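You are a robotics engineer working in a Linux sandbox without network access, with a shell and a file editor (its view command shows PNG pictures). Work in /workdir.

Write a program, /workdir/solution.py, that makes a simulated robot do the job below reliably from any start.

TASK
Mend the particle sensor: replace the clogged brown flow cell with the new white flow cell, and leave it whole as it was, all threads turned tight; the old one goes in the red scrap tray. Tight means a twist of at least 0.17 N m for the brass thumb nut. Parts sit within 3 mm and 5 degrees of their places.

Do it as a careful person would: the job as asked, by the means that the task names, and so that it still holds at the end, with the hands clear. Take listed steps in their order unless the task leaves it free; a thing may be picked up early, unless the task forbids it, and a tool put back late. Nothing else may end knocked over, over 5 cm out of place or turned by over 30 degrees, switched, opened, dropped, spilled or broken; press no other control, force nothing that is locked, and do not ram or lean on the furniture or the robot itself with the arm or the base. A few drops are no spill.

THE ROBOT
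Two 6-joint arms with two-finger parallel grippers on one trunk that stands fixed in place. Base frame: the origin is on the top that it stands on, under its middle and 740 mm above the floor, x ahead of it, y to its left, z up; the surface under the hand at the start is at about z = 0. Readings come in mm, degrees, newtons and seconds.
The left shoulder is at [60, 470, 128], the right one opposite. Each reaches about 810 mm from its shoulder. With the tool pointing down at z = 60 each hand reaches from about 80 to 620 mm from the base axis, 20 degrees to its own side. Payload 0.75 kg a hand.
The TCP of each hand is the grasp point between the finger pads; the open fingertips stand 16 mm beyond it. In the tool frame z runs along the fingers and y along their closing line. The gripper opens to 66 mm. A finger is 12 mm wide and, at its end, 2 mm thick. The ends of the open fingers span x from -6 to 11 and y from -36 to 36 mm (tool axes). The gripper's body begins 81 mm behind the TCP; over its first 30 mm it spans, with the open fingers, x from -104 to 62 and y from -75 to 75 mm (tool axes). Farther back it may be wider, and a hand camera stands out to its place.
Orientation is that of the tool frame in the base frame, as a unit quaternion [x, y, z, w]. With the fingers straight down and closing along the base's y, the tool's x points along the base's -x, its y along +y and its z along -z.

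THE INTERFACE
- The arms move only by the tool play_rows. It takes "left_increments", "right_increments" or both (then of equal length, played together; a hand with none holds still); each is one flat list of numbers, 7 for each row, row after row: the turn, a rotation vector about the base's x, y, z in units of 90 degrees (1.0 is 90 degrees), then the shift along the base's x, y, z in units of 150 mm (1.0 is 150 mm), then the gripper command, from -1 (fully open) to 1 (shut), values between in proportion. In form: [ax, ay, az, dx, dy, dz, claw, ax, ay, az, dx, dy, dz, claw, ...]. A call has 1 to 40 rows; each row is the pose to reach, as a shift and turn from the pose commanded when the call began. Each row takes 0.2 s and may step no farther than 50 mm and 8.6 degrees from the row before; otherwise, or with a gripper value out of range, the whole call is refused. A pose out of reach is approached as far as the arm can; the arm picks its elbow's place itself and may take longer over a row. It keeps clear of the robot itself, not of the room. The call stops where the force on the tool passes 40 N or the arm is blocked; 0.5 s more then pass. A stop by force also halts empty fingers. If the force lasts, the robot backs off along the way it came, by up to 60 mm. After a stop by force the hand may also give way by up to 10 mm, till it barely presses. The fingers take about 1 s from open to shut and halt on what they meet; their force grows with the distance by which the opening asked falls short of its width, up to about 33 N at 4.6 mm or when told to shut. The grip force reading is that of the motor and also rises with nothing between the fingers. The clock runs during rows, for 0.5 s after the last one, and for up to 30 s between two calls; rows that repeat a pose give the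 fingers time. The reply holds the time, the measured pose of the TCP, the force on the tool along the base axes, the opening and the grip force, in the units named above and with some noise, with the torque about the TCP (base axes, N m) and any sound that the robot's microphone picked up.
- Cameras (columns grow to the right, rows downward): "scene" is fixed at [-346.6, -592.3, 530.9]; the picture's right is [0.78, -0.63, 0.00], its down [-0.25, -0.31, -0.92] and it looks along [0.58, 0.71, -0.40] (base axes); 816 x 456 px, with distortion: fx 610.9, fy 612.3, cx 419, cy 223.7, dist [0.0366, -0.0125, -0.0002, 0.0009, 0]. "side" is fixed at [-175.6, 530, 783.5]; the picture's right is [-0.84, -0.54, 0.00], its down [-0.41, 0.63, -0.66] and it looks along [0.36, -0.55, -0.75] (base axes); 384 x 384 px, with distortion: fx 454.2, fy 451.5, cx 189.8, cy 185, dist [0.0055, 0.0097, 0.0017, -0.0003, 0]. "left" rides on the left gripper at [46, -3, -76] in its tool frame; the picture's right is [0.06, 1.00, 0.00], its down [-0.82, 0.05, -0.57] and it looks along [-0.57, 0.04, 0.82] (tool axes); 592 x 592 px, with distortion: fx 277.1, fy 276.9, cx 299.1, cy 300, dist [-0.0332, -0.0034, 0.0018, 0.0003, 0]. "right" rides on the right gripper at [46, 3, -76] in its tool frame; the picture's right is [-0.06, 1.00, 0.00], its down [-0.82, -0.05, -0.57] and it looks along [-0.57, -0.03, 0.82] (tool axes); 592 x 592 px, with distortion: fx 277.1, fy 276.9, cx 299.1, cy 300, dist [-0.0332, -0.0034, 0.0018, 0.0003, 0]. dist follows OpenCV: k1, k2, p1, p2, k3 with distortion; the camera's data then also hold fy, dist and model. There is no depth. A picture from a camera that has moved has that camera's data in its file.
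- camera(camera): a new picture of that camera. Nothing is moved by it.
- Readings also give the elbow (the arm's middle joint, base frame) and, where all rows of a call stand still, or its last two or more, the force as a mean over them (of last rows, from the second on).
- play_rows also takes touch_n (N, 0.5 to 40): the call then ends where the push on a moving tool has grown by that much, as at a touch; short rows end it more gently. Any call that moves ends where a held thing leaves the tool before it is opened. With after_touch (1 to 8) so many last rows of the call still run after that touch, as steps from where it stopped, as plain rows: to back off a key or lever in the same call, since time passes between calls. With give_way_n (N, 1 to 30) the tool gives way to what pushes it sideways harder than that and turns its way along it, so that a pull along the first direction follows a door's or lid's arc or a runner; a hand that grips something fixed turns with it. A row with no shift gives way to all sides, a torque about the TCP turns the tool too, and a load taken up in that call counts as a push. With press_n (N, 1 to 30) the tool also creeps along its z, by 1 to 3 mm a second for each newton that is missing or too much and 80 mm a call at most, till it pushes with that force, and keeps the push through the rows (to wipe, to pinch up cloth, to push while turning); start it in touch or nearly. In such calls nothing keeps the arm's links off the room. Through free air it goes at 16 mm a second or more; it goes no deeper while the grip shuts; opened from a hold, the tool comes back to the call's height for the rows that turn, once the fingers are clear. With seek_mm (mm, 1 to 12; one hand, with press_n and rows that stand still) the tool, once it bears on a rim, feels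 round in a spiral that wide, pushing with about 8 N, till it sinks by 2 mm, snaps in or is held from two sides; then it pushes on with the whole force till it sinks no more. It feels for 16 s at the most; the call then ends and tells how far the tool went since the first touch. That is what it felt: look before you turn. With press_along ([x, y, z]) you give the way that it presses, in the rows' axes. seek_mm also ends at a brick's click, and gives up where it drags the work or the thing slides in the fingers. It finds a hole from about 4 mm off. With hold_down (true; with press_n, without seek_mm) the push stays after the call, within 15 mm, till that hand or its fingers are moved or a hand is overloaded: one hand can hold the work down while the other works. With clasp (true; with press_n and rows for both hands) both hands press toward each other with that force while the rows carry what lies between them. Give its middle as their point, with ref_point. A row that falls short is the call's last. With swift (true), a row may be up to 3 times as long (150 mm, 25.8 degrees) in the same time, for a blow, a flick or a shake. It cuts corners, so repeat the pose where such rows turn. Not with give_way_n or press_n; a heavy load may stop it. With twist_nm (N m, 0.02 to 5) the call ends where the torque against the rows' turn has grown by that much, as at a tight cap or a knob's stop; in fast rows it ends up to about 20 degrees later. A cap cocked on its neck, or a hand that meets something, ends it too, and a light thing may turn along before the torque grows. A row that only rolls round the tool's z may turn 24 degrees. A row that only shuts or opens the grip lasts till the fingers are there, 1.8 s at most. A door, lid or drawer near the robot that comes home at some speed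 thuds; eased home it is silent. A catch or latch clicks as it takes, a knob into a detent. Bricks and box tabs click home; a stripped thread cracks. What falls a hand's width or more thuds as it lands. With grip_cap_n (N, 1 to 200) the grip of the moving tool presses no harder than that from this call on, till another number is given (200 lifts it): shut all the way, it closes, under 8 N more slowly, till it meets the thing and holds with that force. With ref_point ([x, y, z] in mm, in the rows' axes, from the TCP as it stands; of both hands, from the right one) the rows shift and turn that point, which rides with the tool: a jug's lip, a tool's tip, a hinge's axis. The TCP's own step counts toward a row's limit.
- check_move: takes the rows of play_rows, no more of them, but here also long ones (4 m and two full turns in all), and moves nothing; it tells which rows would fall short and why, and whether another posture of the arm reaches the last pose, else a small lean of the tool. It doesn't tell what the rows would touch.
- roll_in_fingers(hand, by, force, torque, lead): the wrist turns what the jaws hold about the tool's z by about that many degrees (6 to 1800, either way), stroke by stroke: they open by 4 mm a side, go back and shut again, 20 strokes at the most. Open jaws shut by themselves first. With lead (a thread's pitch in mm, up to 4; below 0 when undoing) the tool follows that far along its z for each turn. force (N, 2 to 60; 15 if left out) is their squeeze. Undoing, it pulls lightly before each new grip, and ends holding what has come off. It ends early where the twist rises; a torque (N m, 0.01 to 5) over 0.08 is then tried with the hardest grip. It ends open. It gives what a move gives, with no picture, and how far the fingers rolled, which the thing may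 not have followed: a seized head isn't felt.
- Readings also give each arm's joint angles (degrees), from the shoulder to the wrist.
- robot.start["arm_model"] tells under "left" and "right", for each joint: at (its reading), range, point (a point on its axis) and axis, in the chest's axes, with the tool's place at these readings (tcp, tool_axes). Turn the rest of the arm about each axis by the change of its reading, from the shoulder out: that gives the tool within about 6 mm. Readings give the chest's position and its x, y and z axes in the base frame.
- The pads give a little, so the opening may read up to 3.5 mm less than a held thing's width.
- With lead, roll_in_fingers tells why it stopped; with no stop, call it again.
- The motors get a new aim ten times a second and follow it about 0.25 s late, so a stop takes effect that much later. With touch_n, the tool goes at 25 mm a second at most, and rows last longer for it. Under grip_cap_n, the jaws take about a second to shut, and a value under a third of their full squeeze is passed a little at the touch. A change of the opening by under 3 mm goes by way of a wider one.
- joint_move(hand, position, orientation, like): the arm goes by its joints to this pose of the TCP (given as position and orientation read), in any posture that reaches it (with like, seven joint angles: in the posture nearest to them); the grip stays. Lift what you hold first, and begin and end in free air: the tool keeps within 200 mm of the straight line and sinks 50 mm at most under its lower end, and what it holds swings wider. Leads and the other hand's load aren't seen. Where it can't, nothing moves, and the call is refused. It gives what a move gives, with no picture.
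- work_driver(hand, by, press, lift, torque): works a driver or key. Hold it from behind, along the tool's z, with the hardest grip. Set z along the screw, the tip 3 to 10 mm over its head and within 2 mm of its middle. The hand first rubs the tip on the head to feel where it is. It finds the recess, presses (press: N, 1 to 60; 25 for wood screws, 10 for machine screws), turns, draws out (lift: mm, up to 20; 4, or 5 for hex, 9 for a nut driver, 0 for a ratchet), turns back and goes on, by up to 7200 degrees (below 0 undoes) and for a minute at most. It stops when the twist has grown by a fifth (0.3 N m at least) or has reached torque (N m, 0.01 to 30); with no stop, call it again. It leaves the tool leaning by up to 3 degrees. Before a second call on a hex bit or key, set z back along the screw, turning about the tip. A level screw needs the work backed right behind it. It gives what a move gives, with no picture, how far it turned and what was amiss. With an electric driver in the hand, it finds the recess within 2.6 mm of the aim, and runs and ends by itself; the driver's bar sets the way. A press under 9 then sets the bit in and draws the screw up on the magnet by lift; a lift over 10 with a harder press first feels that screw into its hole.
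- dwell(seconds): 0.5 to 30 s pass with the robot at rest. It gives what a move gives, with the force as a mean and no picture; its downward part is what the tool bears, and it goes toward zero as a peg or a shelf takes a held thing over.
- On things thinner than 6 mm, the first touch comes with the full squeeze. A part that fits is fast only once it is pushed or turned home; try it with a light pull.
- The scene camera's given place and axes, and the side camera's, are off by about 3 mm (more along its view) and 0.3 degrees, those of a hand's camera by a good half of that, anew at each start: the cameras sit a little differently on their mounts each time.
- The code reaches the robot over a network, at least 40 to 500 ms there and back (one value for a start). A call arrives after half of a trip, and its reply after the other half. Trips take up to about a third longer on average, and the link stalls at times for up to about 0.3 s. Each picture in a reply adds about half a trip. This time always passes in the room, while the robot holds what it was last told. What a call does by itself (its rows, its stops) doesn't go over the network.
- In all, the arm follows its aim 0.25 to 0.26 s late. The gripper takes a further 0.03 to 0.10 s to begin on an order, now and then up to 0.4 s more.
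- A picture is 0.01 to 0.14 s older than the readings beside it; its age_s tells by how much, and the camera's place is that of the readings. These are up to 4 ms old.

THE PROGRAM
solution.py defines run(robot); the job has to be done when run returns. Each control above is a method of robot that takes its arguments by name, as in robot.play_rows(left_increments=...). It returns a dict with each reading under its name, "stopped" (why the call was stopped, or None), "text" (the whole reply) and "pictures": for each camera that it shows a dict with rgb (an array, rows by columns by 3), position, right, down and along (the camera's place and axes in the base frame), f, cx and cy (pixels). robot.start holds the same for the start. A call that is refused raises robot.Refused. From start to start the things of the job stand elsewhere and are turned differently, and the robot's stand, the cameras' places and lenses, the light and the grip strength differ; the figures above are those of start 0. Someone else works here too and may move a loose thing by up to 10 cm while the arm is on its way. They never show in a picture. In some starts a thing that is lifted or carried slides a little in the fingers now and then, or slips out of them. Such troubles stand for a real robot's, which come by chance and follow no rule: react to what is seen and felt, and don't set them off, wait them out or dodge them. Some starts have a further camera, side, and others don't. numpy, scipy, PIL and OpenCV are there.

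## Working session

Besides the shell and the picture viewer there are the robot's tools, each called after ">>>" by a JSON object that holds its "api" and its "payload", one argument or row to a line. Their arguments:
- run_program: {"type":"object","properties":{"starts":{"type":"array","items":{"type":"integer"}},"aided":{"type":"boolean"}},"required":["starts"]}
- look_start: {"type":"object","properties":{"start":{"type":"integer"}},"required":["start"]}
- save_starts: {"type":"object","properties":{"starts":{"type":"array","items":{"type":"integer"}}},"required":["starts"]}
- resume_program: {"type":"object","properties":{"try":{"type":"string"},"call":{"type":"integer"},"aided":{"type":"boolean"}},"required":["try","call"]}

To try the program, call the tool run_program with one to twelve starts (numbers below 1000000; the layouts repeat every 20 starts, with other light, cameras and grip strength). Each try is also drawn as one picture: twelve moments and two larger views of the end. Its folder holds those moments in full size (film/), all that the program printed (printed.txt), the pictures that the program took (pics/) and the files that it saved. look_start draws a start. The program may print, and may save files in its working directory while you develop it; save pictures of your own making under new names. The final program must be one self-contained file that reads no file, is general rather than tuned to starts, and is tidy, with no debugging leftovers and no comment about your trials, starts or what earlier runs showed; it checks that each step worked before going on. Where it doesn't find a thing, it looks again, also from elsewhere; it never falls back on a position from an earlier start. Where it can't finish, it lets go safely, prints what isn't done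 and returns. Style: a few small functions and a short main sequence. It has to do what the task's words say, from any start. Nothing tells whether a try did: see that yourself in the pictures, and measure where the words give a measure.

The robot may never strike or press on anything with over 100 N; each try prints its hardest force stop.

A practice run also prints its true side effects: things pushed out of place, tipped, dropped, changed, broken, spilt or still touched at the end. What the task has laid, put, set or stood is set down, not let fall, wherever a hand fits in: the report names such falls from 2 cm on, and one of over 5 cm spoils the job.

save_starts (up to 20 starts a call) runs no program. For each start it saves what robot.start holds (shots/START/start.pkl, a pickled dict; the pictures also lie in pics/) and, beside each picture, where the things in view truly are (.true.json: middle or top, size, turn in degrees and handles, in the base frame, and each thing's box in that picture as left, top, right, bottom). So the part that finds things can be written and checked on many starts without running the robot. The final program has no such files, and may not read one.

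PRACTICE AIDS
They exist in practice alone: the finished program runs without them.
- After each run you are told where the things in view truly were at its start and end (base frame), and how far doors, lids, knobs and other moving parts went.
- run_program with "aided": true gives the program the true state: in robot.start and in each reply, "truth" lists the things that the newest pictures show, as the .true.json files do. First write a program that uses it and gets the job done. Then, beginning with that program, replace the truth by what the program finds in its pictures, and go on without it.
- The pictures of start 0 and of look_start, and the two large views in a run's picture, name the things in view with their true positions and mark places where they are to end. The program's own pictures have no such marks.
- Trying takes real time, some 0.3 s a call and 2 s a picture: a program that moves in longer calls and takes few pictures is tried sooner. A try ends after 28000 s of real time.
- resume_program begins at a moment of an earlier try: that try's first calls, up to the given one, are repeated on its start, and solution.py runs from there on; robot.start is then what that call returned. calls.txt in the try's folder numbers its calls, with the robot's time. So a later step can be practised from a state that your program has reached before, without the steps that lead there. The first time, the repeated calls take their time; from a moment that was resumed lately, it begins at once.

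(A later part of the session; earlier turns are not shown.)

```bash
cd /workdir && cat job.py
```

```text
from things import *
import itertools

CARRY = 114.0
TIGHT = 0.17
WRIST = 165.0
NUT_TRAVEL = 6.1
VANTAGES = [((150, 260), -70, 15), ((150, 260), -20, 15), ((170, 350), -60, -10),
            ((130, 170), -90, 0), ((240, 220), -110, 0), ((70, 230), -120, 0), ((200, 330), 10, 0)]
STANCES = [((0, 120, 200), -90), ((40, 70, 160), -135), ((0, 60, 150), -90), ((-40, 70, 160), -45),
           ((-45, 40, 150), 0), ((-60, 170, 150), -70)]


def up(T, mm):
    return moved(T, (0, 0, mm))


def hand_points(opening):
    """Points on the fingers, the gripper's body and the camera, in the tool's frame."""
    across, face, side, z = lattice(np.linspace(0, 1, 4), (0, 1), (-1, 1), (16, 11, 5, -3, -13, -25, -40, -55, -70)).T
    flare = np.interp(-z, (-16, 36), (0, 20))
    fingers = np.c_[across * (17 + 2 * flare) - 6 - flare, side * (opening / 2 + face * (2 + flare)), z]
    return np.vstack([fingers, lattice(np.linspace(-104, 62, 12), np.linspace(-75, 75, 11), [-77]),
                      lattice([46, 70], [-22, 0, 22], [-62])])


def room(tool, opening, things):
    """How far a hand keeps from these things; nothing if it meets the bench."""
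    points = apply(tool, hand_points(opening))
    return min(t.distance(points).min() for t in things) if points[:, 2].min() > 0 else 0


class Bench:
    """What is known of the things on the bench, in the sensor's frame, and the ways of looking at them."""

    def __init__(self, robot):
        self.arms = [Arm(robot, hand) for hand in ("left", "right")]
        self.sensor = Thing("sensor", CLOSED, "blue", flat_face(88, (28, 90)), np.eye(4), np.arange(-75, 91, 15))
        self.tray = Thing("scrap tray", TRAY, "red", flat_face(20, (50, 65)), None, np.arange(0, 180, 30))
        self.leaflet = Thing("leaflet", LEAFLET, "white", LEAFLET_FACE, None, np.arange(-45, 46, 15))
        self.nuts = [Part("thumb nut", NUT, "brass", 19.5, 8, frame((0, y, 88)), 45) for y in (-74, 74)]
        self.hood = Part("hood", HOOD, "blue", 47, 12, frame((0, 0, 30)))
        self.bar = Part("keeper bar", BAR, "red", 19.5, 12, frame((0, 0, 68)))
        self.old = Part("brown flow cell", CELL, "brown", 50, 16, frame((0, 0, 18)), 180)
        self.new = Part("white flow cell", CELL + WINDOWS, "white", 50, 16, frame((0, 0, 18)), 180)
        self.new.pose = None
        self.parts = [*self.nuts, self.hood, self.bar, self.old, self.new]
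        self.things = [self.sensor, self.tray, self.leaflet, *self.parts]

    def others(self, thing):
        return [t for t in self.things if t is not thing and t.pose is not None]

    def in_the_way(self, thing):
        return [(t.shape, t.pose) for t in self.others(thing) if t is self.sensor or t in self.parts]

    def area(self, T=None, reach=130):
        """The bench within the arms' reach, or the part of it round a pose."""
        if T is not None:
            return T[0, 3] - reach, T[0, 3] + reach, T[1, 3] - reach, T[1, 3] + reach
        x, y = self.arms[0].base()[:2, 3]
        return x - 70, x + 520, y - 480, y + 480

    def look(self, arm):
        view = arm.look()
        if arm.bench is None:
            arm.bench = bench_tint(view)
        view.bench = arm.bench
        for part in self.parts:
            if arm.part is part:
                part.pose = arm.tool() @ part.held
        return view

    def travel(self, arm, goal, within=None):
        """Up, across above everything, and down to a pose; the other arm makes room first."""
        for other in self.arms:
            if other is not arm and other.busy:
                self.withdraw(other)
        arm.busy = True
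        height = CARRY + (arm.part.grip_height if arm.part else 26)
        here = arm.tool()
        if np.hypot(*(goal - here)[:2, 3]) > 12 or np.abs(gap_between(goal, here)[3:]).max() > 12:
            if here[2, 3] < height - 4:
                arm.go(up(here, height - here[2, 3]))
            if goal[2, 3] < height - 4:
                arm.go(up(goal, height - goal[2, 3]))
        arm.go(goal, within=within)

    def vantage(self, arm, k):
        (x, y), yaw, lean = VANTAGES[k]
        return arm.base() @ downward((x, arm.side * y, 250), arm.side * yaw, lean)

    def withdraw(self, arm):
        arm.go(up(arm.tool(), max(0, CARRY + 26 - arm.tool()[2, 3])))
        arm.go(self.vantage(arm, 2), step=45)
        arm.busy = False

    def look_from(self, arm, T):
        self.travel(arm, T)
        return self.look(arm)

    def spot_sensor(self, arm, view):
        """Look for the closed sensor in a picture taken by an arm that knows only roughly where it is."""
        for T in scan(self.sensor, [view], [], self.area(np.eye(4))):
            guesses = [nudged(T, np.r_[0, 0, dz, 0, 0, turn]) for dz, turn in lattice(range(-30, 31, 15), range(-12, 13, 4))]
            T, share, cov = max((fit_pose(view, CLOSED, G, (30, 30, 30, 8, 8, 8), reaches=(5, 3, 2, 2, 2))
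                                 for G in search_pose(view, CLOSED, guesses, 44)), key=lambda fit: fit[1])
            if share > 0.8 and abs(T[2, 3]) < 60 and T[2, 2] > 0.97:
                arm.expect(T)
                arm.sighted(view, T, cov)
                return True
        return False

    def sight(self, arm, view, pixels=0):
        """Let the arm learn where it truly is from a picture of the sensor."""
        shape, others = self.sensor.shape, [] if self.sensor.shape is CLOSED else self.in_the_way(self.sensor)
        T = search_pose(view, shape, [np.eye(4)], pixels)[0] if pixels else np.eye(4)
        T, share, cov = fit_pose(view, shape, T, (20, 20, 20, 5, 5, 5) if pixels else (3, 3, 3, 1, 1, 1), others,
                                 (5, 3, 2, 2))
        if share > 0.7:
            arm.sighted(view, T, cov)
            arm.place_view(view)
        return share > 0.7

    def calibrate(self, arm):
        """Let an arm learn its errors by looking at the sensor from all round; gives the pictures."""
        views = []
        for (x, y, z), yaw in STANCES * 2:
            poses = (downward((x, arm.side * (y + more), z), arm.side * yaw) for more in range(0, 300, 20))
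            T = next((T for T in poses if arm.effort(T) < 1.5), None)
            if T is not None and len(arm.sightings) < len(STANCES):
                views.append(self.look_from(arm, T))
                if not (arm.sightings and self.sight(arm, views[-1], pixels=24)):
                    self.spot_sensor(arm, arm.place_view(views[-1]))
        if len(arm.sightings) < 4:
            raise Trouble(f"the {arm.hand} camera doesn't make out the sensor")
        return views

    def survey(self):
        """Find the sensor, let both arms learn their errors at it, and find the loose things."""
        wide = []
        for arm in self.arms:
            arm.settle()
        for k in range(len(VANTAGES)):
            for arm in self.arms:
                arm.go(self.vantage(arm, k), step=45)
                wide.append((arm, self.look(arm)))
            rough = next(scan(self.sensor, [view for _, view in wide], [], self.area()), None) if k > 1 else None
            if rough is not None:
                break
        else:
            raise Trouble("the sensor isn't to be seen")
        close, rough = [], frame(rough[:3, 3])
        for arm in self.arms:
            arm.expect(rough)
            close += [(arm, view) for view in self.calibrate(arm)]
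            rough = inv(arm.base())
            self.things.append(Thing("arm", ARM_FOOT, pose=arm.base() @ frame((60, arm.side * 470, 0))))
        self.things.append(Thing("mast", MAST, pose=arm.base()))
        self.sensor.shape, self.sensor.colour = OPENED, None
        wide, close = ([arm.place_view(view) for arm, view in views] for views in (wide, close))
        self.leaflet.pose = next(scan(self.leaflet, wide, self.others(self.leaflet), self.area()), None)
        self.find_tray(wide)
        self.locate(self.new, wide + close)

    def look_about(self):
        """Pictures from one vantage after another, by the hands that are free."""
        for k in range(len(VANTAGES)):
            for arm in self.arms:
                if not arm.part:
                    yield self.look_from(arm, self.vantage(arm, k))

    def look_round(self, place):
        """Pictures of a place from three sides, as far as an arm gets there."""
        ring = [frame((*place[:2], 150), (0, 0, yaw)) @ downward((-55, 0, 0)) for yaw in range(0, 360, 30)]
        ring = [T for T in ring if room(T, OPEN, self.others(None)) > 15]
        arm = min(self.arms, key=lambda arm: sum(min(3, arm.effort(T)) for T in ring))
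        ring = sorted((T for T in ring if arm.effort(T) < 2), key=lambda T: arm.readings_for(T)[5])
        arm.grip(OPEN)
        return [self.look_from(arm, ring[k * len(ring) // 6]) for k in (1, 3, 5) if len(ring) > 2]

    def find_tray(self, views):
        """Find the tray in the pictures at hand, or else in further ones."""
        for views in itertools.chain([views], ([view] for view in self.look_about())):
            for self.tray.pose in scan(self.tray, views, self.others(self.tray), self.area()):
                return
        raise Trouble("the scrap tray isn't to be seen")

    def examine(self, part, place):
        """Look at a place from several sides; if the part is there, however it lies, take its pose."""
        views, others = self.look_round(place), self.in_the_way(part)
        area = self.area(frame(place), 25 + part.size.max() / 2)
        for middle in lumps(part, views, self.others(part), others, area, step=4)[:1] if views else ():
            turns = lattice(range(0, 360, 15), range(0, 106, 15), [0] if part.round else range(0, 180, 15))
            guesses = np.tile(frame(middle), (len(turns), 1, 1))
            guesses[:, :3, :3] = Rot.from_euler("ZYZ", turns, degrees=True).as_matrix()
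            small = [view.shrunk(min(1, 70 / part.size.max())) for view in views]
            fits = [fit_jointly(small[k:] + small[:k] + views, part.shape, G, others) for k in range(len(views))
                    for G in search_pose(small[k], part.shape, guesses @ frame(-part.centre), 12, level=middle[2])]
            T, shares = max(fits, key=lambda fit: np.mean(fit[1][-3:]))
            if np.mean(sorted(shares[-3:])[1:]) > 0.62:
                part.pose = squared(part.likeliest(T))
                return True
        return False

    def locate(self, part, views=()):
        """Find a part by its colour in the pictures at hand or round where it was, or else further afield."""
        views, tried = list(views or self.look_round(part.middle())), []
        for further in itertools.chain([[]], ([view] for view in self.look_about())):
            views += further
            for place in lumps(part, views, self.others(part), self.in_the_way(part), self.area()) if views else ():
                if all(np.linalg.norm(place - old) > 20 for old in tried):
                    tried.append(place)
                    if self.examine(part, place):
                        return
        raise Trouble(f"the {part.name} isn't to be seen")

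    def check(self, arm, part, pixels=14):
        """Look whether a part is still about where it was, and take its pose afresh."""
        view, others = self.look(arm), self.in_the_way(part)
        if on_sensor(part.pose):
            self.sight(arm, view)
        guesses, spread = [part.pose], (2, 2, 2, 1.5, 1.5, 2)
        if not part.seated():
            turned = [nudged(part.pose, np.r_[np.zeros(5), yaw]) for yaw in (-4, 0, 4)]
            guesses += search_pose(view, part.shape, turned, pixels, others, level=part.middle()[2])
            tilt = 0.4 if np.abs(part.pose[2, :3]).max() > 0.996 else 3
            spread = (10, 10, 0.3 if part.round else 2.5, tilt, tilt, 10)
        T, share, _ = max((fit_pose(view, part.shape, G, spread, others, (4, 3, 2, 2)) for G in guesses),
                          key=lambda fit: fit[1])
        if share > 0.55:
            part.pose = T if part.seated() else squared(T)
        return share > 0.55

    def pinpoint(self, arm, nut):
        """Measure exactly where a nut stands on the hood, between the fingers."""
        view = self.look(arm)
        self.sight(arm, view)
        view.free[:] = 1
        T = search_pose(view, NUT, [nut.pose], 16, level=nut.pose[2, 3] + 15)[0]
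        nut.pose, share, _ = fit_pose(view, NUT, T, (3, 3, 0.02, 0.02, 0.02, 1), (), (4, 3, 2, 2))
        if share < 0.45:
            raise Trouble("the thumb nut doesn't stand on the hood")

    def regard(self, arm):
        """See how the part lies in the fingers now; it can slide between the pads and turn about their axis."""
        part, view = arm.part, self.look(arm)
        own = copy.copy(view)
        own.T, own.free = arm.eye(), np.ones_like(view.free)
        pitches = [0] if part.round else range(-16, 17, 4)
        slides = [frame((0, 0, dz), (0, pitch, 0)) @ part.held for dz, pitch in lattice((-4, 0, 4, 8), pitches)]
        fits = []
        for k, G in enumerate([part.held] + search_pose(own, part.shape, slides, 16, keep=3)):
            d = gap_between(G @ arm.hold, np.eye(4))
            prior = frame(d[:3] * [1, 0, 1], (0, d[4], 0)) @ inv(arm.hold)
            T, share, _ = fit_pose(own, part.shape, G, (3, 1.5, 3, 0.4, 0.1 if part.round else 3, 0.4), (), (4, 3, 2, 2), prior)
            fits.append((share + 0.08 * (k == 0), T))
        share, held = max(fits, key=lambda fit: fit[0])
        if share > 0.66:
            part.held = held
        part.pose = arm.tool() @ part.held
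        return view


def effort(bench, arm, part, T, hold):
    """What it costs to have the hand on a part that lies at T: for lack of room, and for stretching."""
    tool, home = T @ hold, part.seated(T)
    free = room(tool, part.opening(hold), [t for t in bench.others(part) if not (home and on_sensor(t.pose))])
    if free < 2 or arm.effort(tool) == np.inf:
        return np.inf
    inward = -T[1, 3] / 2 if home and part.round else 0
    return max(arm.effort(tool), arm.effort(moved(tool, (0, inward, CARRY - T[2, 3])))) + max(0, 25 - free) / 6 + 8 / free


def plan(bench, part, goals, holding=None):
    """The cheapest arm, hold and goal for moving a part, or None; ways that went wrong before cost more."""
    ways = [(0, holding, holding.hold)] if holding else [
        (cost + effort(bench, arm, part, part.pose, hold) + sum(a is arm and np.allclose(h, hold) for a, h in part.failed),
         arm, hold) for arm in bench.arms for cost, hold in part.holds()]
    least, best, goals = np.inf, None, sorted(goals(bench, part), key=lambda goal: goal[0])
    for first, arm, hold in sorted(ways, key=lambda way: way[0]):
        for second, goal in goals:
            if first + second >= least:
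                break
            cost = first + second + effort(bench, arm, part, goal, hold)
            if cost < least:
                least, best = cost, (arm, hold, goal)
    return best


def free_spots(bench, part):
    """Places to set a part down, each with a cost: roomy, near its seat and well within an arm's reach."""
    base, rests = bench.arms[0].base(), part.rests()
    half = np.abs(np.vstack([apply(T, part.outline) for _, T in rests])).max(0)
    long = half[1] > 2 * half[0]
    rim = lattice(np.linspace(-half[0], half[0], 3), np.linspace(-half[1], half[1], 7), [12])
    spots = lattice(np.arange(0, 420, 15), np.arange(-420, 421, 15), (0, 45, 90, -45) if long else [0])
    poses = np.array([base @ frame((x, y, 0), (0, 0, yaw)) for x, y, yaw in spots])
    X = rim @ poses[:, :3, :3].transpose(0, 2, 1) + poses[:, None, :3, 3]
    reach = np.hypot(spots[:, 0] - 60, np.abs(spots[:, 1]) - 470)
    cost = np.hypot(*(poses - part.seat)[:, :2, 3].T) / 100 + np.abs(spots[:, 2]) / 150 + np.maximum(0, reach - 480) / 40
    cost[(apply(inv(base), X)[..., 0].min(1) < -40) | (reach < 190)] = np.inf
    for other in bench.others(part):
        free = other.distance(X).min(1)
        wanted = 90 if other is bench.new else 50
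        cost += np.where(free > 18, np.maximum(0, wanted - free) / 20, np.inf)
    if bench.leaflet.pose is not None:
        cost[apply(inv(bench.leaflet.pose), X)[..., 0].max(1) > -18] = np.inf
    goals = []
    while len(goals) < 16 and cost.min() < np.inf:
        k = cost.argmin()
        goals.append((cost[k], on_bench(poses[k], 0)))
        cost[np.abs(spots - spots[k]).max(1) < 35] = np.inf
    yaws = [0] if long else range(0, 360, 90 if len(rests) == 1 else 45)
    return [(cost + more, T @ frame(turn=(0, 0, yaw)) @ rest) for cost, T in goals for yaw in yaws for more, rest in rests]


def in_tray(bench, part):
    return [(cost, up(bench.tray.pose, 4) @ frame(turn=(0, 0, yaw)) @ rest)
            for yaw in range(0, 360, 30) for cost, rest in part.rests()]


def at_seat(bench, part):
    return [(0, T) for T in part.alike(part.seat) if upright(part.pose)]


def lower(arm, start, way, step=3.0):
    """From a pose, go straight down in short steps till something bears the tool. False if nothing does."""
    for depth in np.arange(step, way + step, step):
        before = arm.tool()[2, 3]
        done = arm.follow(arm.path(up(start, -depth), 35)[-1:], free=False)
        z = arm.tool()[2, 3]
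        if not done or before - z < 0.4 * step and z - start[2, 3] + depth + max(0, arm.push) / 3 > 6.5:
            return True
    return False


def holding(arm):
    return arm.opening == 0 and abs(arm.gap - arm.width + 0.5) < 2.2


def over_stud(arm, nut, turned, wrist):
    """The tool's pose for gripping a nut that stands so many degrees from tight, with the wrist wound thus."""
    T = up(nut.seat, np.clip(turned / 360, 0, NUT_TRAVEL)) @ downward((0, 0, nut.grip_height))
    return T @ frame(turn=(0, 0, wrist - arm.readings_for(T)[5] * arm.chain.spin))


def regrip(arm, nut, turned, wrist):
    arm.grip(arm.width + 13)
    arm.roll(wrist - arm.wound())
    goal = over_stud(arm, nut, turned, wrist)
    if arm.off(goal) > 1.1:
        arm.go(goal, within=1)
    arm.grip(0)
    if not holding(arm):
        raise Trouble("the thumb nut isn't on its stud")


def comes_off(arm):
    """Pull lightly at what the fingers hold; let go of the pull if it stays."""
    start = arm.tool()
    for pull in (4, 8):
        arm.follow(arm.path(up(start, pull), 35)[-1:], free=False)
        if arm.tool()[2, 3] - start[2, 3] > 3.5:
            return True
    arm.follow(arm.path(start, 35)[-1:], free=False)
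    arm.relax()
    return False


def unscrew(arm, nut):
    for stroke in range(14):
        regrip(arm, nut, stroke * 2 * WRIST, WRIST)
        arm.roll(-2 * WRIST)
        if stroke >= nut.strokes - 1 and comes_off(arm):
            nut.strokes = 1
            return
    raise Trouble("the thumb nut doesn't come off")


def twist(arm):
    return arm.reply[arm.hand + "_wrist_torque"][2]


def tighten(arm, idle):
    """Turn on in small steps, reading the twist. The greatest twist that two readings in a row bore out."""
    twists = [0.0, 0.0]
    while len(twists) < 20 and arm.wound() < WRIST and min(twists[-2:]) < 1.5 * TIGHT:
        arm.roll(2 if twists[-1] > TIGHT else 5)
        twists.append(twist(arm) - idle)
    return max(map(min, twists, twists[1:]))


def screw_on(arm, nut, left):
    """Run a nut down its stud, about so many degrees, and tighten it."""
    arm.part, idle = None, [0.0]
    for _ in range(12):
        nut.pose = up(nut.seat, max(0, left / 360))
        regrip(arm, nut, left, -WRIST)
        if arm.roll(2 * WRIST, step=23.5 if left > 400 else 9, twist_nm=0.2):
            idle.append(twist(arm))
        elif tighten(arm, np.median(idle)) > 1.3 * TIGHT:
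            if left - (arm.wound() + WRIST) > 360:
                raise Trouble("the thumb nut binds before it is down")
            return
        left -= arm.wound() + WRIST
    raise Trouble("the thumb nut doesn't get tight")


def pick(bench, part, goals):
    """Take a part up, in a way that suits one of the goals; gives the arm and that goal."""
    for _ in range(6):
        way = plan(bench, part, goals)
        if way is None:
            return None
        (arm, hold, goal), expected = way, part.pose
        arm.hold, arm.width = hold, part.width(hold)
        arm.settle()
        arm.grip(part.opening(hold))
        bench.travel(arm, up(part.pose @ hold, 50))
        if not bench.check(arm, part, pixels=30):
            bench.locate(part)
        elif np.abs(gap_between(part.pose, expected)).max() < 12:
            arm.go(up(part.pose @ hold, 24), within=1.5)
            if bench.check(arm, part) and np.abs(gap_between(part.pose, expected)).max() < 15:
                break
    else:
        raise Trouble(f"the {part.name} isn't where the hand looks for it")
    if part.round and part.seated():
        arm.go(part.seat @ hold, step=12)
        unscrew(arm, part)
    else:
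        arm.go(squared(part.pose) @ hold, step=12, within=1)
        arm.grip(0)
    if not holding(arm):
        raise Trouble(f"the fingers didn't get the {part.name}")
    arm.part, part.held = part, inv(hold)
    arm.draw(part.entry + 8 if on_sensor(part.pose) else 12)
    bench.regard(arm)
    return arm, goal


def let_go(bench, arm, part, pose):
    if not part.round or not on_sensor(pose):
        arm.relax()
    arm.part, part.pose = None, pose
    arm.grip(part.opening(arm.hold))
    arm.go(up(arm.tool(), 45), step=20)
    if not bench.check(arm, part):
        raise Trouble(f"the {part.name} doesn't stand where it was put")


def tip_over(bench, arm, part):
    """Lay a flat part that stands on edge down, by pushing at its top with shut fingers."""
    arm.grip(0)
    way, middle = -part.pose[:3, 2], part.middle()
    start = downward(middle - 24 * way + (0, 0, 16 + part.size[0] / 4), heading(arm.tool()))
    for T, step in ((up(start, 25), 20), (start, 12), (moved(start, 38 * way), 5), (moved(start, 38 * way + (0, 0, 40)), 20)):
        arm.go(T, step)
    bench.locate(part)


def set_down(bench, arm, part, goal):
    bench.travel(arm, up(goal, 40) @ inv(part.held))
    bench.regard(arm)
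    arm.go(up(goal, 11) @ inv(part.held), step=15, within=2)
    if not lower(arm, arm.tool(), 27):
        raise Trouble(f"nothing bears the {part.name}")
    let_go(bench, arm, part, moved(goal, (arm.tool() @ part.held - goal)[:3, 3]))
    if part.flat and not upright(part.pose):
        tip_over(bench, arm, part)


def scrap(bench, arm, part, goal):
    """Stand a part in the tray, wherever that is by the time the hand gets there."""
    for _ in range(4):
        before = bench.tray.pose
        bench.travel(arm, up(goal, CARRY - 4) @ inv(part.held))
        bench.find_tray([bench.look(arm)])
        way = plan(bench, part, in_tray, arm)
        if way is None:
            break
        if np.hypot(*(bench.tray.pose - before)[:2, 3]) < 15:
            return set_down(bench, arm, part, moved(goal, (bench.tray.pose - before)[:3, 3]))
        goal = way[2]
    raise Trouble("the hand doesn't get over the scrap tray")


def insert(bench, arm, part, goal):
    """Lead a part onto its guides and down to its seat."""
    def height():
        return (arm.tool() @ part.held - goal)[2, 3]

    bench.travel(arm, up(goal, part.entry + 14) @ inv(part.held))
    for _ in range(4):
        for gap, within in ((7, 2), (3.5, 0.7)):
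            bench.sight(arm, bench.regard(arm))
            over = up(goal, part.entry + gap) @ inv(part.held)
            arm.go(over, step=12, within=within)
        lower(arm, over, part.entry + 12)
        if height() > part.entry / 3:
            arm.seek()
        if height() < part.entry / 3:
            let_go(bench, arm, part, goal)
            if np.abs(gap_between(part.pose, goal)).max() > 3:
                raise Trouble(f"the {part.name} doesn't sit right")
            return
        arm.draw(part.entry + 10 - height())
    raise Trouble(f"the {part.name} doesn't go home")


def square_up(bench, arm, nut, goal):
    """Stand a held nut on the hood beside its stud and grip it afresh, so that it sits square and at a known depth."""
    over = moved(goal, (0, -goal[1, 3] / 2, 9)) @ inv(nut.held)
    bench.travel(arm, over)
    if not lower(arm, over, 21):
        raise Trouble("the hood doesn't bear the thumb nut")
    arm.relax()
    arm.part, nut.pose = None, on_bench(arm.tool() @ nut.held, goal[2, 3])
    arm.grip(arm.width + 10)
    bench.pinpoint(arm, nut)
    arm.go(nut.pose @ arm.hold, within=1)
    arm.grip(0)
    bench.pinpoint(arm, nut)
    arm.part, nut.held = nut, inv(arm.tool()) @ nut.pose
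    arm.go(up(arm.tool(), 15), step=12)


def start_thread(bench, arm, nut, goal):
    """Put a held nut on its stud and give it a first stroke. The degrees turned, or 0 if the thread didn't take."""
    arm.go(up(goal, 14) @ inv(nut.held), step=12)
    bench.sight(arm, bench.look(arm))
    over = up(goal, 10.5) @ inv(nut.held)
    arm.go(over, step=12, within=0.7)
    lower(arm, over, 12, step=2)
    if (arm.tool() @ nut.held - goal)[2, 3] > NUT_TRAVEL + 0.4:
        arm.seek()
        arm.follow(arm.path(up(goal, NUT_TRAVEL - 3) @ inv(nut.held), 35)[-1:], free=False)
    start = arm.wound()
    arm.roll(WRIST - start, twist_nm=0.2)
    return 0 if comes_off(arm) else arm.wound() - start


def fasten(bench, arm, nut, goal):
    goal = over_stud(arm, nut, 0, -WRIST + 8) @ inv(arm.hold)
    for _ in range(6):
        square_up(bench, arm, nut, goal)
        turned = start_thread(bench, arm, nut, goal)
        if turned:
            break
        arm.draw(12)
        bench.regard(arm)
    else:
        raise Trouble("the thumb nut's thread doesn't take")
    screw_on(arm, nut, NUT_TRAVEL * 360 - turned)
    let_go(bench, arm, nut, nut.seat)
    if nut.pose[2, 3] > nut.seat[2, 3] + 3.5:
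        raise Trouble("the thumb nut isn't down")


def free_hands(bench):
    """Set down what is still held, and bring the hands up; gives a part that has slipped from them."""
    for arm in bench.arms:
        part = arm.part
        if part and arm.gap > arm.width - 5:
            arm.draw(max(0, CARRY + part.grip_height - arm.tool()[2, 3]))
            way = plan(bench, part, free_spots, arm)
            if way is None:
                raise Trouble(f"there is no place for the {part.name}")
            set_down(bench, arm, part, way[2])
        elif arm.busy:
            if part:
                arm.part, part.pose = None, on_bench(arm.tool() @ part.held, 0)
            arm.settle()
            arm.grip(min(OPEN, arm.gap + 14))
            arm.go(up(arm.tool(), max(0, CARRY + 26 - arm.tool()[2, 3])))
            if part:
                bench.locate(part)


def move(bench, part, goals, put):
    """Bring a part to one of its goals, by way of the bench if no hold serves both ends; start over on trouble."""
    troubled = False
    for _ in range(10):
        try:
            if troubled:
                free_hands(bench)
            troubled = False
            if goals is in_tray and (np.abs(apply(inv(bench.tray.pose), part.middle())) < (42, 57, 40)).all():
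                return
            taken = pick(bench, part, goals)
            if taken:
                return put(bench, taken[0], part, taken[1])
            taken = pick(bench, part, free_spots)
            if taken is None:
                raise Trouble(f"no hand gets at the {part.name}")
            set_down(bench, taken[0], part, taken[1])
        except Trouble as trouble:
            print(f"{trouble}; trying again")
            part.failed += [(arm, arm.hold) for arm in bench.arms if arm.busy and arm.hold is not None]
            troubled = True
    raise Trouble(f"the {part.name} couldn't be moved")


def run(robot):
    bench = Bench(robot)
    steps = [("take off", part, free_spots, set_down) for part in (*bench.nuts, bench.hood, bench.bar)]
    steps += [("scrap", bench.old, in_tray, scrap)]
    steps += [("put in", part, at_seat, insert) for part in (bench.new, bench.bar, bench.hood)]
    steps += [("tighten", nut, at_seat, fasten) for nut in bench.nuts]
    try:
        bench.survey()
        while steps:
            move(bench, *steps[0][1:])
            steps.pop(0)
        print("The sensor is mended.")
    except (Trouble, robot.Refused) as trouble:
        print(f"Stopped: {trouble}. Not done:", ", ".join(f"{verb} the {part.name}" for verb, part, *_ in steps))
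    for arm in bench.arms:
        if arm.busy and not arm.part:
            bench.withdraw(arm)
```

```bash
cd /workdir && cat trace.txt build.py summ.py
```

```text
# ---- development tracing ----
import sys, time, pickle, traceback, functools
np.set_printoptions(precision=1, suppress=True, linewidth=250)
class _D: tr=[]; depth=0; n=0; clock=0; bench=None; truth={}; S=None
class _Robot:
    def __init__(s,r): s.r=r; s.start=r.start; s.Refused=r.Refused
    def __getattr__(s,k):
        f=getattr(s.r,k)
        def g(**a):
            r=f(**a); _D.n+=1; _D.clock=r.get('clock',_D.clock); _D.last=r
            if _D.clock>1500: raise SystemError('dev clock cap')
            if 'truth' in r and k=='camera': _D.tr.append((_D.n,r['truth']))
            if r.get('heard') or r.get('stopped'): _log('!!',r.get('heard',''),(r.get('stopped') or '')[:110])
            for l in r.get('text','').split('\n'):
                if 'out of reach' in l or 'short' in l: _log('!!',l[:200])
            return r
        return g
def _log(*a): print(f'{_D.n:4d} {_D.clock:5.0f} '+' '*_D.depth+' '.join(_f(x) for x in a),file=_D.out)
def _f(x):
    if isinstance(x,np.ndarray): return (str(gap_between(x,np.eye(4))) if x.shape==(4,4) and x[2,2]>0 else f'tool{x[:3,3]}y{heading(x):.0f}' if x.shape==(4,4) else str(x) if x.size<22 else '..').replace('  ',' ').replace('  ',' ').replace('[ ','[')
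    if isinstance(x,Arm): return x.hand[0].upper()
    if isinstance(x,Thing): return x.name.split()[0]
    if isinstance(x,(float,np.floating)): return f'{x:.2f}'
    if isinstance(x,tuple): return '('+' '.join(_f(y) for y in x)+')'
    if isinstance(x,(Bench,View,list)): return ''
    return getattr(x,'__name__',str(x))
def _true(part):
    out=[]
    for t in _D.last.get('truth',[]):
        if part.name in t['name'] and 'centre' in t and _D.S is not None: out.append(f"T{(np.array(t['centre'][:2])-_D.S).tolist()}z{t['foot_top_z'][0]}y{t['yaw']+90}t{t['tilt']}".replace('.0',''))
    return ' '.join(out)
def _wrap(owner,name,before=None,after=None):
    f=owner[name] if isinstance(owner,dict) else getattr(owner,name)
    @functools.wraps(f)
    def g(*a,**k):
        if before: _log(name,*before(*a,**k)); _D.depth+=1
        try: r=f(*a,**k)
        except Trouble as e:
            if not hasattr(e,'told'): e.told=1; _log('TROUBLE in',name,str(e))
            raise
        finally:
            if before: _D.depth-=1
        if after: _log(name+':',*after(r,*a,**k))
        return r
    owner.__setitem__(name,g) if isinstance(owner,dict) else setattr(owner,name,g)
_G=globals(); _F=lambda a:(np.array(a.reply[a.hand+'_ft_force']),)
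_args=lambda *a,**k:a
for _n in ('set_down','scrap','insert','fasten','unscrew','screw_on','free_hands','let_go','square_up'): _wrap(_G,_n,_args)
def _checkpoint(bench,part,*a):
    for v in ():pass
    pickle.dump((_D.n,_D.S,_state(bench)),open(f'state{_D.n}.pkl','wb')); return (part,*a,'cpu',time.process_time())
def _state(b):
    return ([{k:v for k,v in a.__dict__.items() if k not in('robot','reply','chain','part')} for a in b.arms],[t.pose for t in b.things])
_wrap(_G,'move',_checkpoint)
_wrap(_G,'plan',after=lambda r,*a,**k:(r and (r[0],r[1],f'lean{np.degrees(np.arccos(-r[1][2,2])):.0f}',r[2]),))
_wrap(_G,'lower',after=lambda r,a,*x,**k:(r,a.tool()@a.part.held,*_F(a),_true(a.part)))
_wrap(_G,'comes_off',after=lambda r,a:(r,a.tool(),*_F(a)))
_wrap(_G,'tighten',after=lambda r,a,i:(r,i,a.wound(),twist(a)))
_wrap(_G,'regrip',after=lambda r,a,n,t,w:(float(t),a.tool(),a.gap))
_wrap(Arm,'seek',after=lambda r,a:(a.tool()@a.part.held,*_F(a),_true(a.part)))
_wrap(Arm,'draw',after=lambda r,a,mm:(a.tool(),*_F(a)))
_wrap(Arm,'go',after=lambda r,a,T,**k:(a,T,'off',gap_between(a.tool(),T),k.get('within') or ''))
_wrap(Arm,'sighted',after=lambda r,a,v,T,c:(a,T,_D.share))
_wrap(Bench,'spot_sensor',after=lambda r,b,a,v:(r,a.errors[15:]))
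_wrap(Bench,'calibrate',after=lambda r,b,a:(a.errors,))
_wrap(Bench,'recognise',after=lambda r,b,v,p,*a,**k:(p,*r))
_wrap(Bench,'detect',after=lambda r,b,t,*a:(r,t,t.pose,_true(t)))
_wrap(Bench,'check',after=lambda r,b,a,p,**k:(r,p,p.pose,_D.share,_true(p)))
_wrap(Bench,'regard',after=lambda r,b,a:(gap_between(a.part.held@a.hold,np.eye(4)),a.part.pose,np.array(_D.shares[-4:])*100,a.gap,_true(a.part)))
_wrap(Bench,'pinpoint',after=lambda r,b,a,p:(p.pose,_D.share,a.gap,_true(p)))
_wrap(_G,'start_thread',after=lambda r,*a:(r,))
_wrap(Bench,'survey',after=lambda r,b:(b.leaflet.pose,b.tray.pose,b.new.pose))
_wrap(Bench,'find',_args)
_fit=fit_pose; _D.shares=[]
def fit_pose(*a,**k):
    r=_fit(*a,**k); _D.share=r[1]; _D.shares.append(r[1]); return r
_look=Arm.look
def _lk(a):
    v=_look(a); _D.views.append((_D.n,a.hand,v.q,v.T.copy(),a.eye(),a.gap)); return v
Arm.look=_lk; _D.views=[]
_run=run
_follow=Arm.follow; _D.fol=[]
def _fw(a,path,free=True,**k):
    q0,lag,aim=a.q.copy(),a.lag.copy(),a.aim.copy(); r=_follow(a,path,free,**k)
    _D.fol.append((_D.n,a.hand,q0,np.array(path),free,k,lag,aim,a.aim.copy(),a.q.copy(),r,a.reply[a.hand+'_ft_force'])); return r
Arm.follow=_fw
def _resume(robot):
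    import json
    cfg=json.load(open('/workdir/resume.json')); r=_Robot(robot); now=r.start
    r.start=pickle.load(open(f"/workdir/runs/{cfg['run']}/start.pkl",'rb'))
    b=Bench(r); _D.n,_D.S,(arms,poses)=pickle.load(open(f"/workdir/runs/{cfg['run']}/state{cfg['call']}.pkl",'rb'))
    b.things+=[Thing("arm",ARM_FOOT),Thing("arm",ARM_FOOT),Thing("mast",MAST)]; b.sensor.shape=OPENED
    for a,d in zip(b.arms,arms): a.__dict__.update(d); a.take(now) if 'left_joint angles' in now else None
    for t,p in zip(b.things,poses): t.pose=p
    exec(open('/workdir/'+cfg['code']).read(),_G); experiment(r,b)
def run(robot):
    _D.out=open('log.txt','w',1); _D.last=robot.start; pickle.dump(robot.start,open('start.pkl','wb'))
    for t in robot.start.get('truth',[]):
        if 'hood' in t['name']: _D.S=np.array(t['centre'][:2])
    try: _run(_Robot(robot)) if robot.start.get('clock',0)<1 else _resume(robot)
    except BaseException: traceback.print_exc(file=_D.out); raise
    finally: _log('END cpu',time.process_time()); pickle.dump(_D.views,open('looks.pkl','wb')); pickle.dump(_D.fol,open('fol.pkl','wb')); pickle.dump((_D.S,_D.tr),open('truth.pkl','wb'))
"""python3 build.py [dev] : joins the modules into solution.py"""
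import re,sys
body=[]
for m in ('vis','kin','arm','things','job'):
    body.append(re.sub(r'^(from|import) .*\n','',open(f'/workdir/{m}.py').read(),flags=re.M).strip('\n'))
head=open('/workdir/head.txt').read()
s=head+'\n\n'+'\n\n\n'.join(body)+'\n'
if len(sys.argv)>1: s+='\n'+open('/workdir/trace.txt').read()
open('/workdir/solution.py','w').write(s)
compile(s,'solution.py','exec'); print(len(s.split('\n')),'lines')
"""python3 summ.py 021 : short digest of dev logs"""
import sys,glob,re,pickle,numpy as np
for d in sorted(glob.glob(f'runs/{sys.argv[1]}_start*'),key=lambda d:int(d.split('start')[1])):
    L=open(d+'/log.txt').read().split('\n'); out=[]
    for l in L:
        w=l.split()
        if len(w)<3 or not w[0].isdigit(): continue
        if w[2]=='move': out.append(f"|{w[3][:2]}{w[1]}")
        elif w[2]=='plan:' and len(w)>3 and 'lean' in l: m=re.search(r'\((.).*?y(-?\d+) lean(\d+)',l); out.append(m[1]+(f"~{m[3]}" if m[3]!='0' else ''))
        elif w[2]=='seek:': out.append('seek')
        elif w[2]=='start_thread:': out.append('ok' if float(w[3]) else 'MISS')
        elif w[2]=='tighten:': out.append('t'+w[3][1:])
        elif w[2]=='TROUBLE': out.append(f"[{w[0]} {' '.join(w[5:])}]")
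        elif w[2]=='find' and len(out): out.append('find')
        elif w[2]=='!!' and 'force' in l: out.append('FORCE'+w[0])
        elif w[2]=='regard:':
            v=[float(x) for x in re.search(r'\[(.*?)\]',l)[1].split()]
            if abs(v[2])>4.5 or abs(v[4])>4 or abs(v[0])>3.5: out.append(f"slid({v[0]:.0f},{v[2]:.0f},{v[4]:.0f})")
    o=[]
    for x in out:
        if not o or o[-1]!=x: o.append(x)
    print(d.split('start')[1],' '.join(o)[:int(sys.argv[2]) if len(sys.argv)>2 else 420])
```

```bash
cd /workdir && cat t26.py sv2.py lk.py dev.py && time python3 t26.py 2>&1 | tail -30
```

```text
"""re-standing feasibility"""
from sv2 import *
for k,(run,b,V) in enumerate(surveys(('022',))):
    if k%4: continue
    for (x,y) in [(-90,-60),(-30,-200),(90,-150)]:
        out=[]
        for yaw in range(0,360,45):
            b.new.pose=frame((x,y,9.75),(0,0,yaw))@frame(turn=(0,90,0))@frame(-b.new.centre); t0=time.time()
            w=plan(b,b.new,free_spots)
            if w is None: out.append('none'); continue
            a,h,g=w; ln=lambda T:np.degrees(np.arcsin(-T[2,0]))
            out.append(f"{a.hand[0]}{ln(b.new.pose@h):.0f}>{ln(g@h):.0f}{'U' if upright(g) else 'L'}({time.time()-t0:.0f}s)")
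        print(run,x,y,*out)
from lk import *
from job import *
import re,time,sys
class Rb: Refused=Exception
def surveys(pats=('022','021')):
  for run in sorted(sum([glob.glob(f'runs/{p}*') for p in pats],[])):
    run=run[5:]; F=glob.glob(f'runs/{run}/state*.pkl')
    if not F: continue
    r=Rb(); r.start=pickle.load(open(f'runs/{run}/start.pkl','rb')); b=Bench(r); L=Looks(run)
    n0,S,(arms,poses)=pickle.load(open(min(F,key=lambda f:int(re.findall(r'\d+',f)[-1])),'rb'))
    b.things+=[Thing("arm",ARM_FOOT),Thing("arm",ARM_FOOT),Thing("mast",MAST)]; b.sensor.shape=OPENED
    for a,d in zip(b.arms,arms): a.__dict__.update(d)
    for t,p in zip(b.things,poses): t.pose=p
    A={a.hand:a for a in b.arms}; V=[]
    for n in sorted(L.meta):
        if n<=n0: v=L[n]; v.bench=A[v.hand].bench; V.append(A[v.hand].place_view(v))
    yield run,b,V
"""load the looks of a dev run: L=looks('019_start8'); L[call] -> View (with .eye, .gap, .hand)"""
import pickle,glob,os,re
from dev import *
from things import *
class Looks(dict):
    def __init__(s,run):
        s.run=run; V=pickle.load(open(f'runs/{run}/looks.pkl','rb'))
        F=sorted([f for f in glob.glob(f'runs/{run}/pics/*.png') if not os.path.basename(f).startswith('000')],key=lambda f:int(os.path.basename(f).split('_')[0]))
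        assert len(F)==len(V),(len(F),len(V))
        s.meta={v[0]:(f,v) for f,v in zip(F,V)}
    def __missing__(s,n):
        f,(n,hand,q,T,eye,gap)=s.meta[n]; v=View(loadpic(f)); v.file=f; v.hand,v.q,v.T,v.eye,v.gap=hand,q,T.copy(),eye,gap
        tool=T@inv(eye)
        for side in (-1, 1):
            corners = (FINGER + [0, gap / 2, 0]) * [1, side, 1]
            outline = np.vstack([np.linspace(a, b, 8) for a, b in zip(corners, np.roll(corners, -1, 0))])
            uv = np.rint(v.project(apply(tool, outline))).astype(np.int32)
            cv2.fillPoly(v.free, [uv], 0); cv2.polylines(v.free, [uv], True, 0, 9)
        s[n]=v; return v
import numpy as np, json, cv2, pickle
from PIL import Image
from scipy.spatial.transform import Rotation as Rot
from scipy.optimize import least_squares
np.set_printoptions(precision=2,suppress=True,linewidth=200)
def loadpic(f):
    d=json.load(open(f.replace('.png','.json')))
    d={k:(np.array(v) if isinstance(v,list) else v) for k,v in d.items()}
    d['rgb']=np.array(Image.open(f).convert('RGB'))
    return d
def campose(p):
    R=np.array([p['right'],p['down'],p['along']]).T
    u,s,v=np.linalg.svd(R); return u@v,np.array(p['position'],float)
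def proj(p,R,t,X):
    Y=(np.atleast_2d(X)-t)@R
    x=Y[:,0]/Y[:,2];y=Y[:,1]/Y[:,2];r2=x*x+y*y
    k1,k2,p1,p2,k3=p['dist']
    g=1+k1*r2+k2*r2**2+k3*r2**3
    return np.c_[p['f']*(x*g+2*p1*x*y+p2*(r2+2*x*x))+p['cx'],p['fy']*(y*g+p1*(r2+2*y*y)+2*p2*x*y)+p['cy']]
def rays(p,R,uv):
    K=np.array([[p['f'],0,p['cx']],[0,p['fy'],p['cy']],[0,0,1]])
    n=cv2.undistortPointsIter(np.array(uv,float).reshape(-1,1,2),K,np.array(p['dist'],float),None,None,(3,50,1e-9)).reshape(-1,2)
    return np.c_[n,np.ones(len(n))]@R.T
def onz(p,R,t,uv,z):
    d=rays(p,R,uv); return t+d*((z-t[2])/d[:,2])[:,None]
def pnp(p,X,uv):
    R,t=campose(p)
    f=lambda x:(proj(p,Rot.from_rotvec(x[:3],degrees=True).as_matrix()@R,t+x[3:],X)-uv).ravel()
    s=least_squares(f,np.zeros(6))
    return Rot.from_rotvec(s.x[:3],degrees=True).as_matrix()@R,t+s.x[3:],s.x,s.fun
from vis import *
def overlay(view,items,out=None,crop=None,s=3):
    im=view.rgb.copy(); x0,y0,x1,y1=crop or (0,0,im.shape[1],im.shape[0])
    im=im.copy(); im[view.free==0]=im[view.free==0]//2+np.array([60,0,60],np.uint8)
    im=cv2.resize(im[y0:y1,x0:x1],None,fx=s,fy=s,interpolation=cv2.INTER_CUBIC)
    for k,(shape,T) in enumerate(items):
        E=visible_edges(view,shape,T,[o for j,o in enumerate(items) if j!=k])
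        if not len(E): continue
        uv,n=edge_pixels(view,E,T); off,st=find_edges(view,uv,n,2)
        for p,o,t in zip(uv,off,st):
            c=(0,255,0) if t>0 and abs(o)<1 else (255,0,0)
            cv2.circle(im,tuple(np.rint(((p-[x0,y0]+.5)*s-.5)*8).astype(int).tolist()),8,c,-1,cv2.LINE_AA,3)
    if out: Image.fromarray(im).save(out)
    return im
def grid(ims,cols,out):
    h=max(i.shape[0] for i in ims);w=max(i.shape[1] for i in ims)
    W=np.zeros((h*((len(ims)+cols-1)//cols),w*min(cols,len(ims)),3),np.uint8)
    for k,i in enumerate(ims): W[(k//cols)*h:(k//cols)*h+i.shape[0],(k%cols)*w:(k%cols)*w+i.shape[1]]=i
    Image.fromarray(W).save(out)
def bbox(s):
    if isinstance(s,Box): return s.lo,s.hi

    return np.r_[s.c-s.r,s.z[0]],np.r_[s.c+s.r,s.z[1]]
def bundle(views,Ts,make,d,free,reaches=(4,3,2,2),intr=False,spread=(30,30,30,8,8,8),others=None,verbose=True):
    """views with object poses Ts; make(dict)->shape"""
    d=dict(d);Ts=[T.copy() for T in Ts];T0=[T.copy() for T in Ts]
    firm=np.diag(1/np.array(spread,float)**2)
    for reach in reaches:
        S=make(d);obs=[]
        for iv,(v,T) in enumerate(zip(views,Ts)):
            Es=[];idx=[]
            for k,s in enumerate(S):
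                E=visible_edges(v,[s],T,[([o for o in S if o is not s],T)]+(others[iv] if others else []),pixels=3) if len(s.edges(apply(inv(T),v.T[:3,3]),2)) else np.zeros((0,7))
                Es.append(E);idx+=[k]*len(E)
            E=np.vstack(Es);idx=np.array(idx)
            B=np.array([bbox(s) for s in S]);sz=B[idx,1]-B[idx,0]
            fr=(E[:,:3]-B[idx,0])/np.where(np.abs(sz)>1e-9,sz,1)
            uv,n=edge_pixels(v,E,T);off,st=find_edges(v,uv,n,reach)
            obs.append((idx,fr,uv+off[:,None]*n,n,E[:,6]*np.minimum(st/25,1)))
        def res(i,T,B):
            idx,fr,g,n,w=obs[i]
            return ((g-views[i].project(apply(T,B[idx,0]+fr*(B[idx,1]-B[idx,0]))))*n).sum(1)
        for it in range(4):
            B=np.array([bbox(s) for s in make(d)]);Bs=[np.array([bbox(s) for s in make({**d,k:d[k]+.01})]) for k in free]
            m=len(free)+(5 if intr else 0);H=np.eye(m)*1e-2;b=np.zeros(m);keep=[];allr=[]
            for i,T in enumerate(Ts):
                r=res(i,T,B);w=obs[i][4]/(1+(r/(0.3*reach))**2)**2;allr.append(r)
                Jp=np.stack([(r-res(i,nudged(T,.01*e),B))/.01 for e in np.eye(6)],1)
                Jd=[(r-res(i,T,Bk))/.01 for Bk in Bs]
                if intr:
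                    v=views[i]
                    for a,e in [('f',[.1,.1]),('c',[.1,0]),('c',[0,.1]),('dist',[1e-4,0,0,0,0]),('dist',[0,1e-4,0,0,0])]:
                        o=getattr(v,a);setattr(v,a,o+e);Jd.append((r-res(i,T,B))/.1);setattr(v,a,o)
                Jd=np.stack(Jd,1)
                Ai=np.linalg.inv(Jp.T@(Jp*w[:,None])+firm);C=Jp.T@(Jd*w[:,None]);bp=Jp.T@(w*r)+firm@gap_between(T0[i],T)
                H+=Jd.T@(Jd*w[:,None])-C.T@Ai@C;b+=Jd.T@(w*r)-C.T@Ai@bp;keep.append((Ai,C,bp))
            x=np.linalg.solve(H,b)
            for k,dx in zip(free,x): d[k]+=dx
            if intr:
                for v in views: v.f=v.f+x[-5];v.c=v.c+x[-4:-2];v.dist=v.dist+np.r_[x[-2:]*1e-3,0,0,0]
            Ts=[nudged(T,Ai@(bp-C@x)) for T,(Ai,C,bp) in zip(Ts,keep)]
        r=np.concatenate(allr);ww=np.concatenate([o[4] for o in obs])
        if verbose: print('reach',reach,'med',np.median(np.abs(r[ww>.3])).round(3),{k:round(float(d[k]),2) for k in free},(views[0].f,views[0].c,views[0].dist*1e3) if intr else '')
    if verbose: print('sd',np.sqrt(np.diag(np.linalg.inv(H)))*.3)
    return d,Ts
022_start21 -90 -60 r20>20L(1s) r20>20L(1s) r0>0L(1s) r45>-45U(1s) r-35>55U(1s) r45>-45U(1s) r-35>55U(2s) r20>20L(1s)
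022_start21 -30 -200 r-35>55U(2s) none r0>0L(1s) r-35>55U(2s) r45>-45U(1s) none r0>0L(1s) r-35>55U(2s)
022_start21 90 -150 none r45>45L(1s) r20>20L(1s) none none r45>-45U(0s) r-35>55U(1s) none
022_start31 -90 -60 none r45>45L(1s) r45>45L(1s) none none r45>-45U(1s) r45>-45U(1s) none
022_start31 -30 -200 r45>-45U(3s) r20>20L(1s) l45>-45U(1s) r-35>55U(2s) r-35>55U(2s) r45>-45U(1s) r45>-45U(1s) r45>-45U(1s)
022_start31 90 -150 none r45>45L(1s) none none none r45>-45U(1s) none none
022_start36 -90 -60 none r45>45L(1s) r45>45L(1s) none none r45>-45U(1s) r45>-45U(1s) none
022_start36 -30 -200 r-35>55U(3s) r20>20L(1s) r20>20L(1s) r-35>55U(2s) r-35>55U(3s) r45>-45U(2s) r20>20L(1s) r45>-45U(2s)
022_start36 90 -150 r20>20L(1s) r0>0L(2s) r20>20L(2s) r20>20L(1s) r20>20L(1s) r45>-45U(2s) r45>-45U(2s) r45>-45U(2s)
real	1m21.861s
user	1m21.533s
sys	0m0.412s
```

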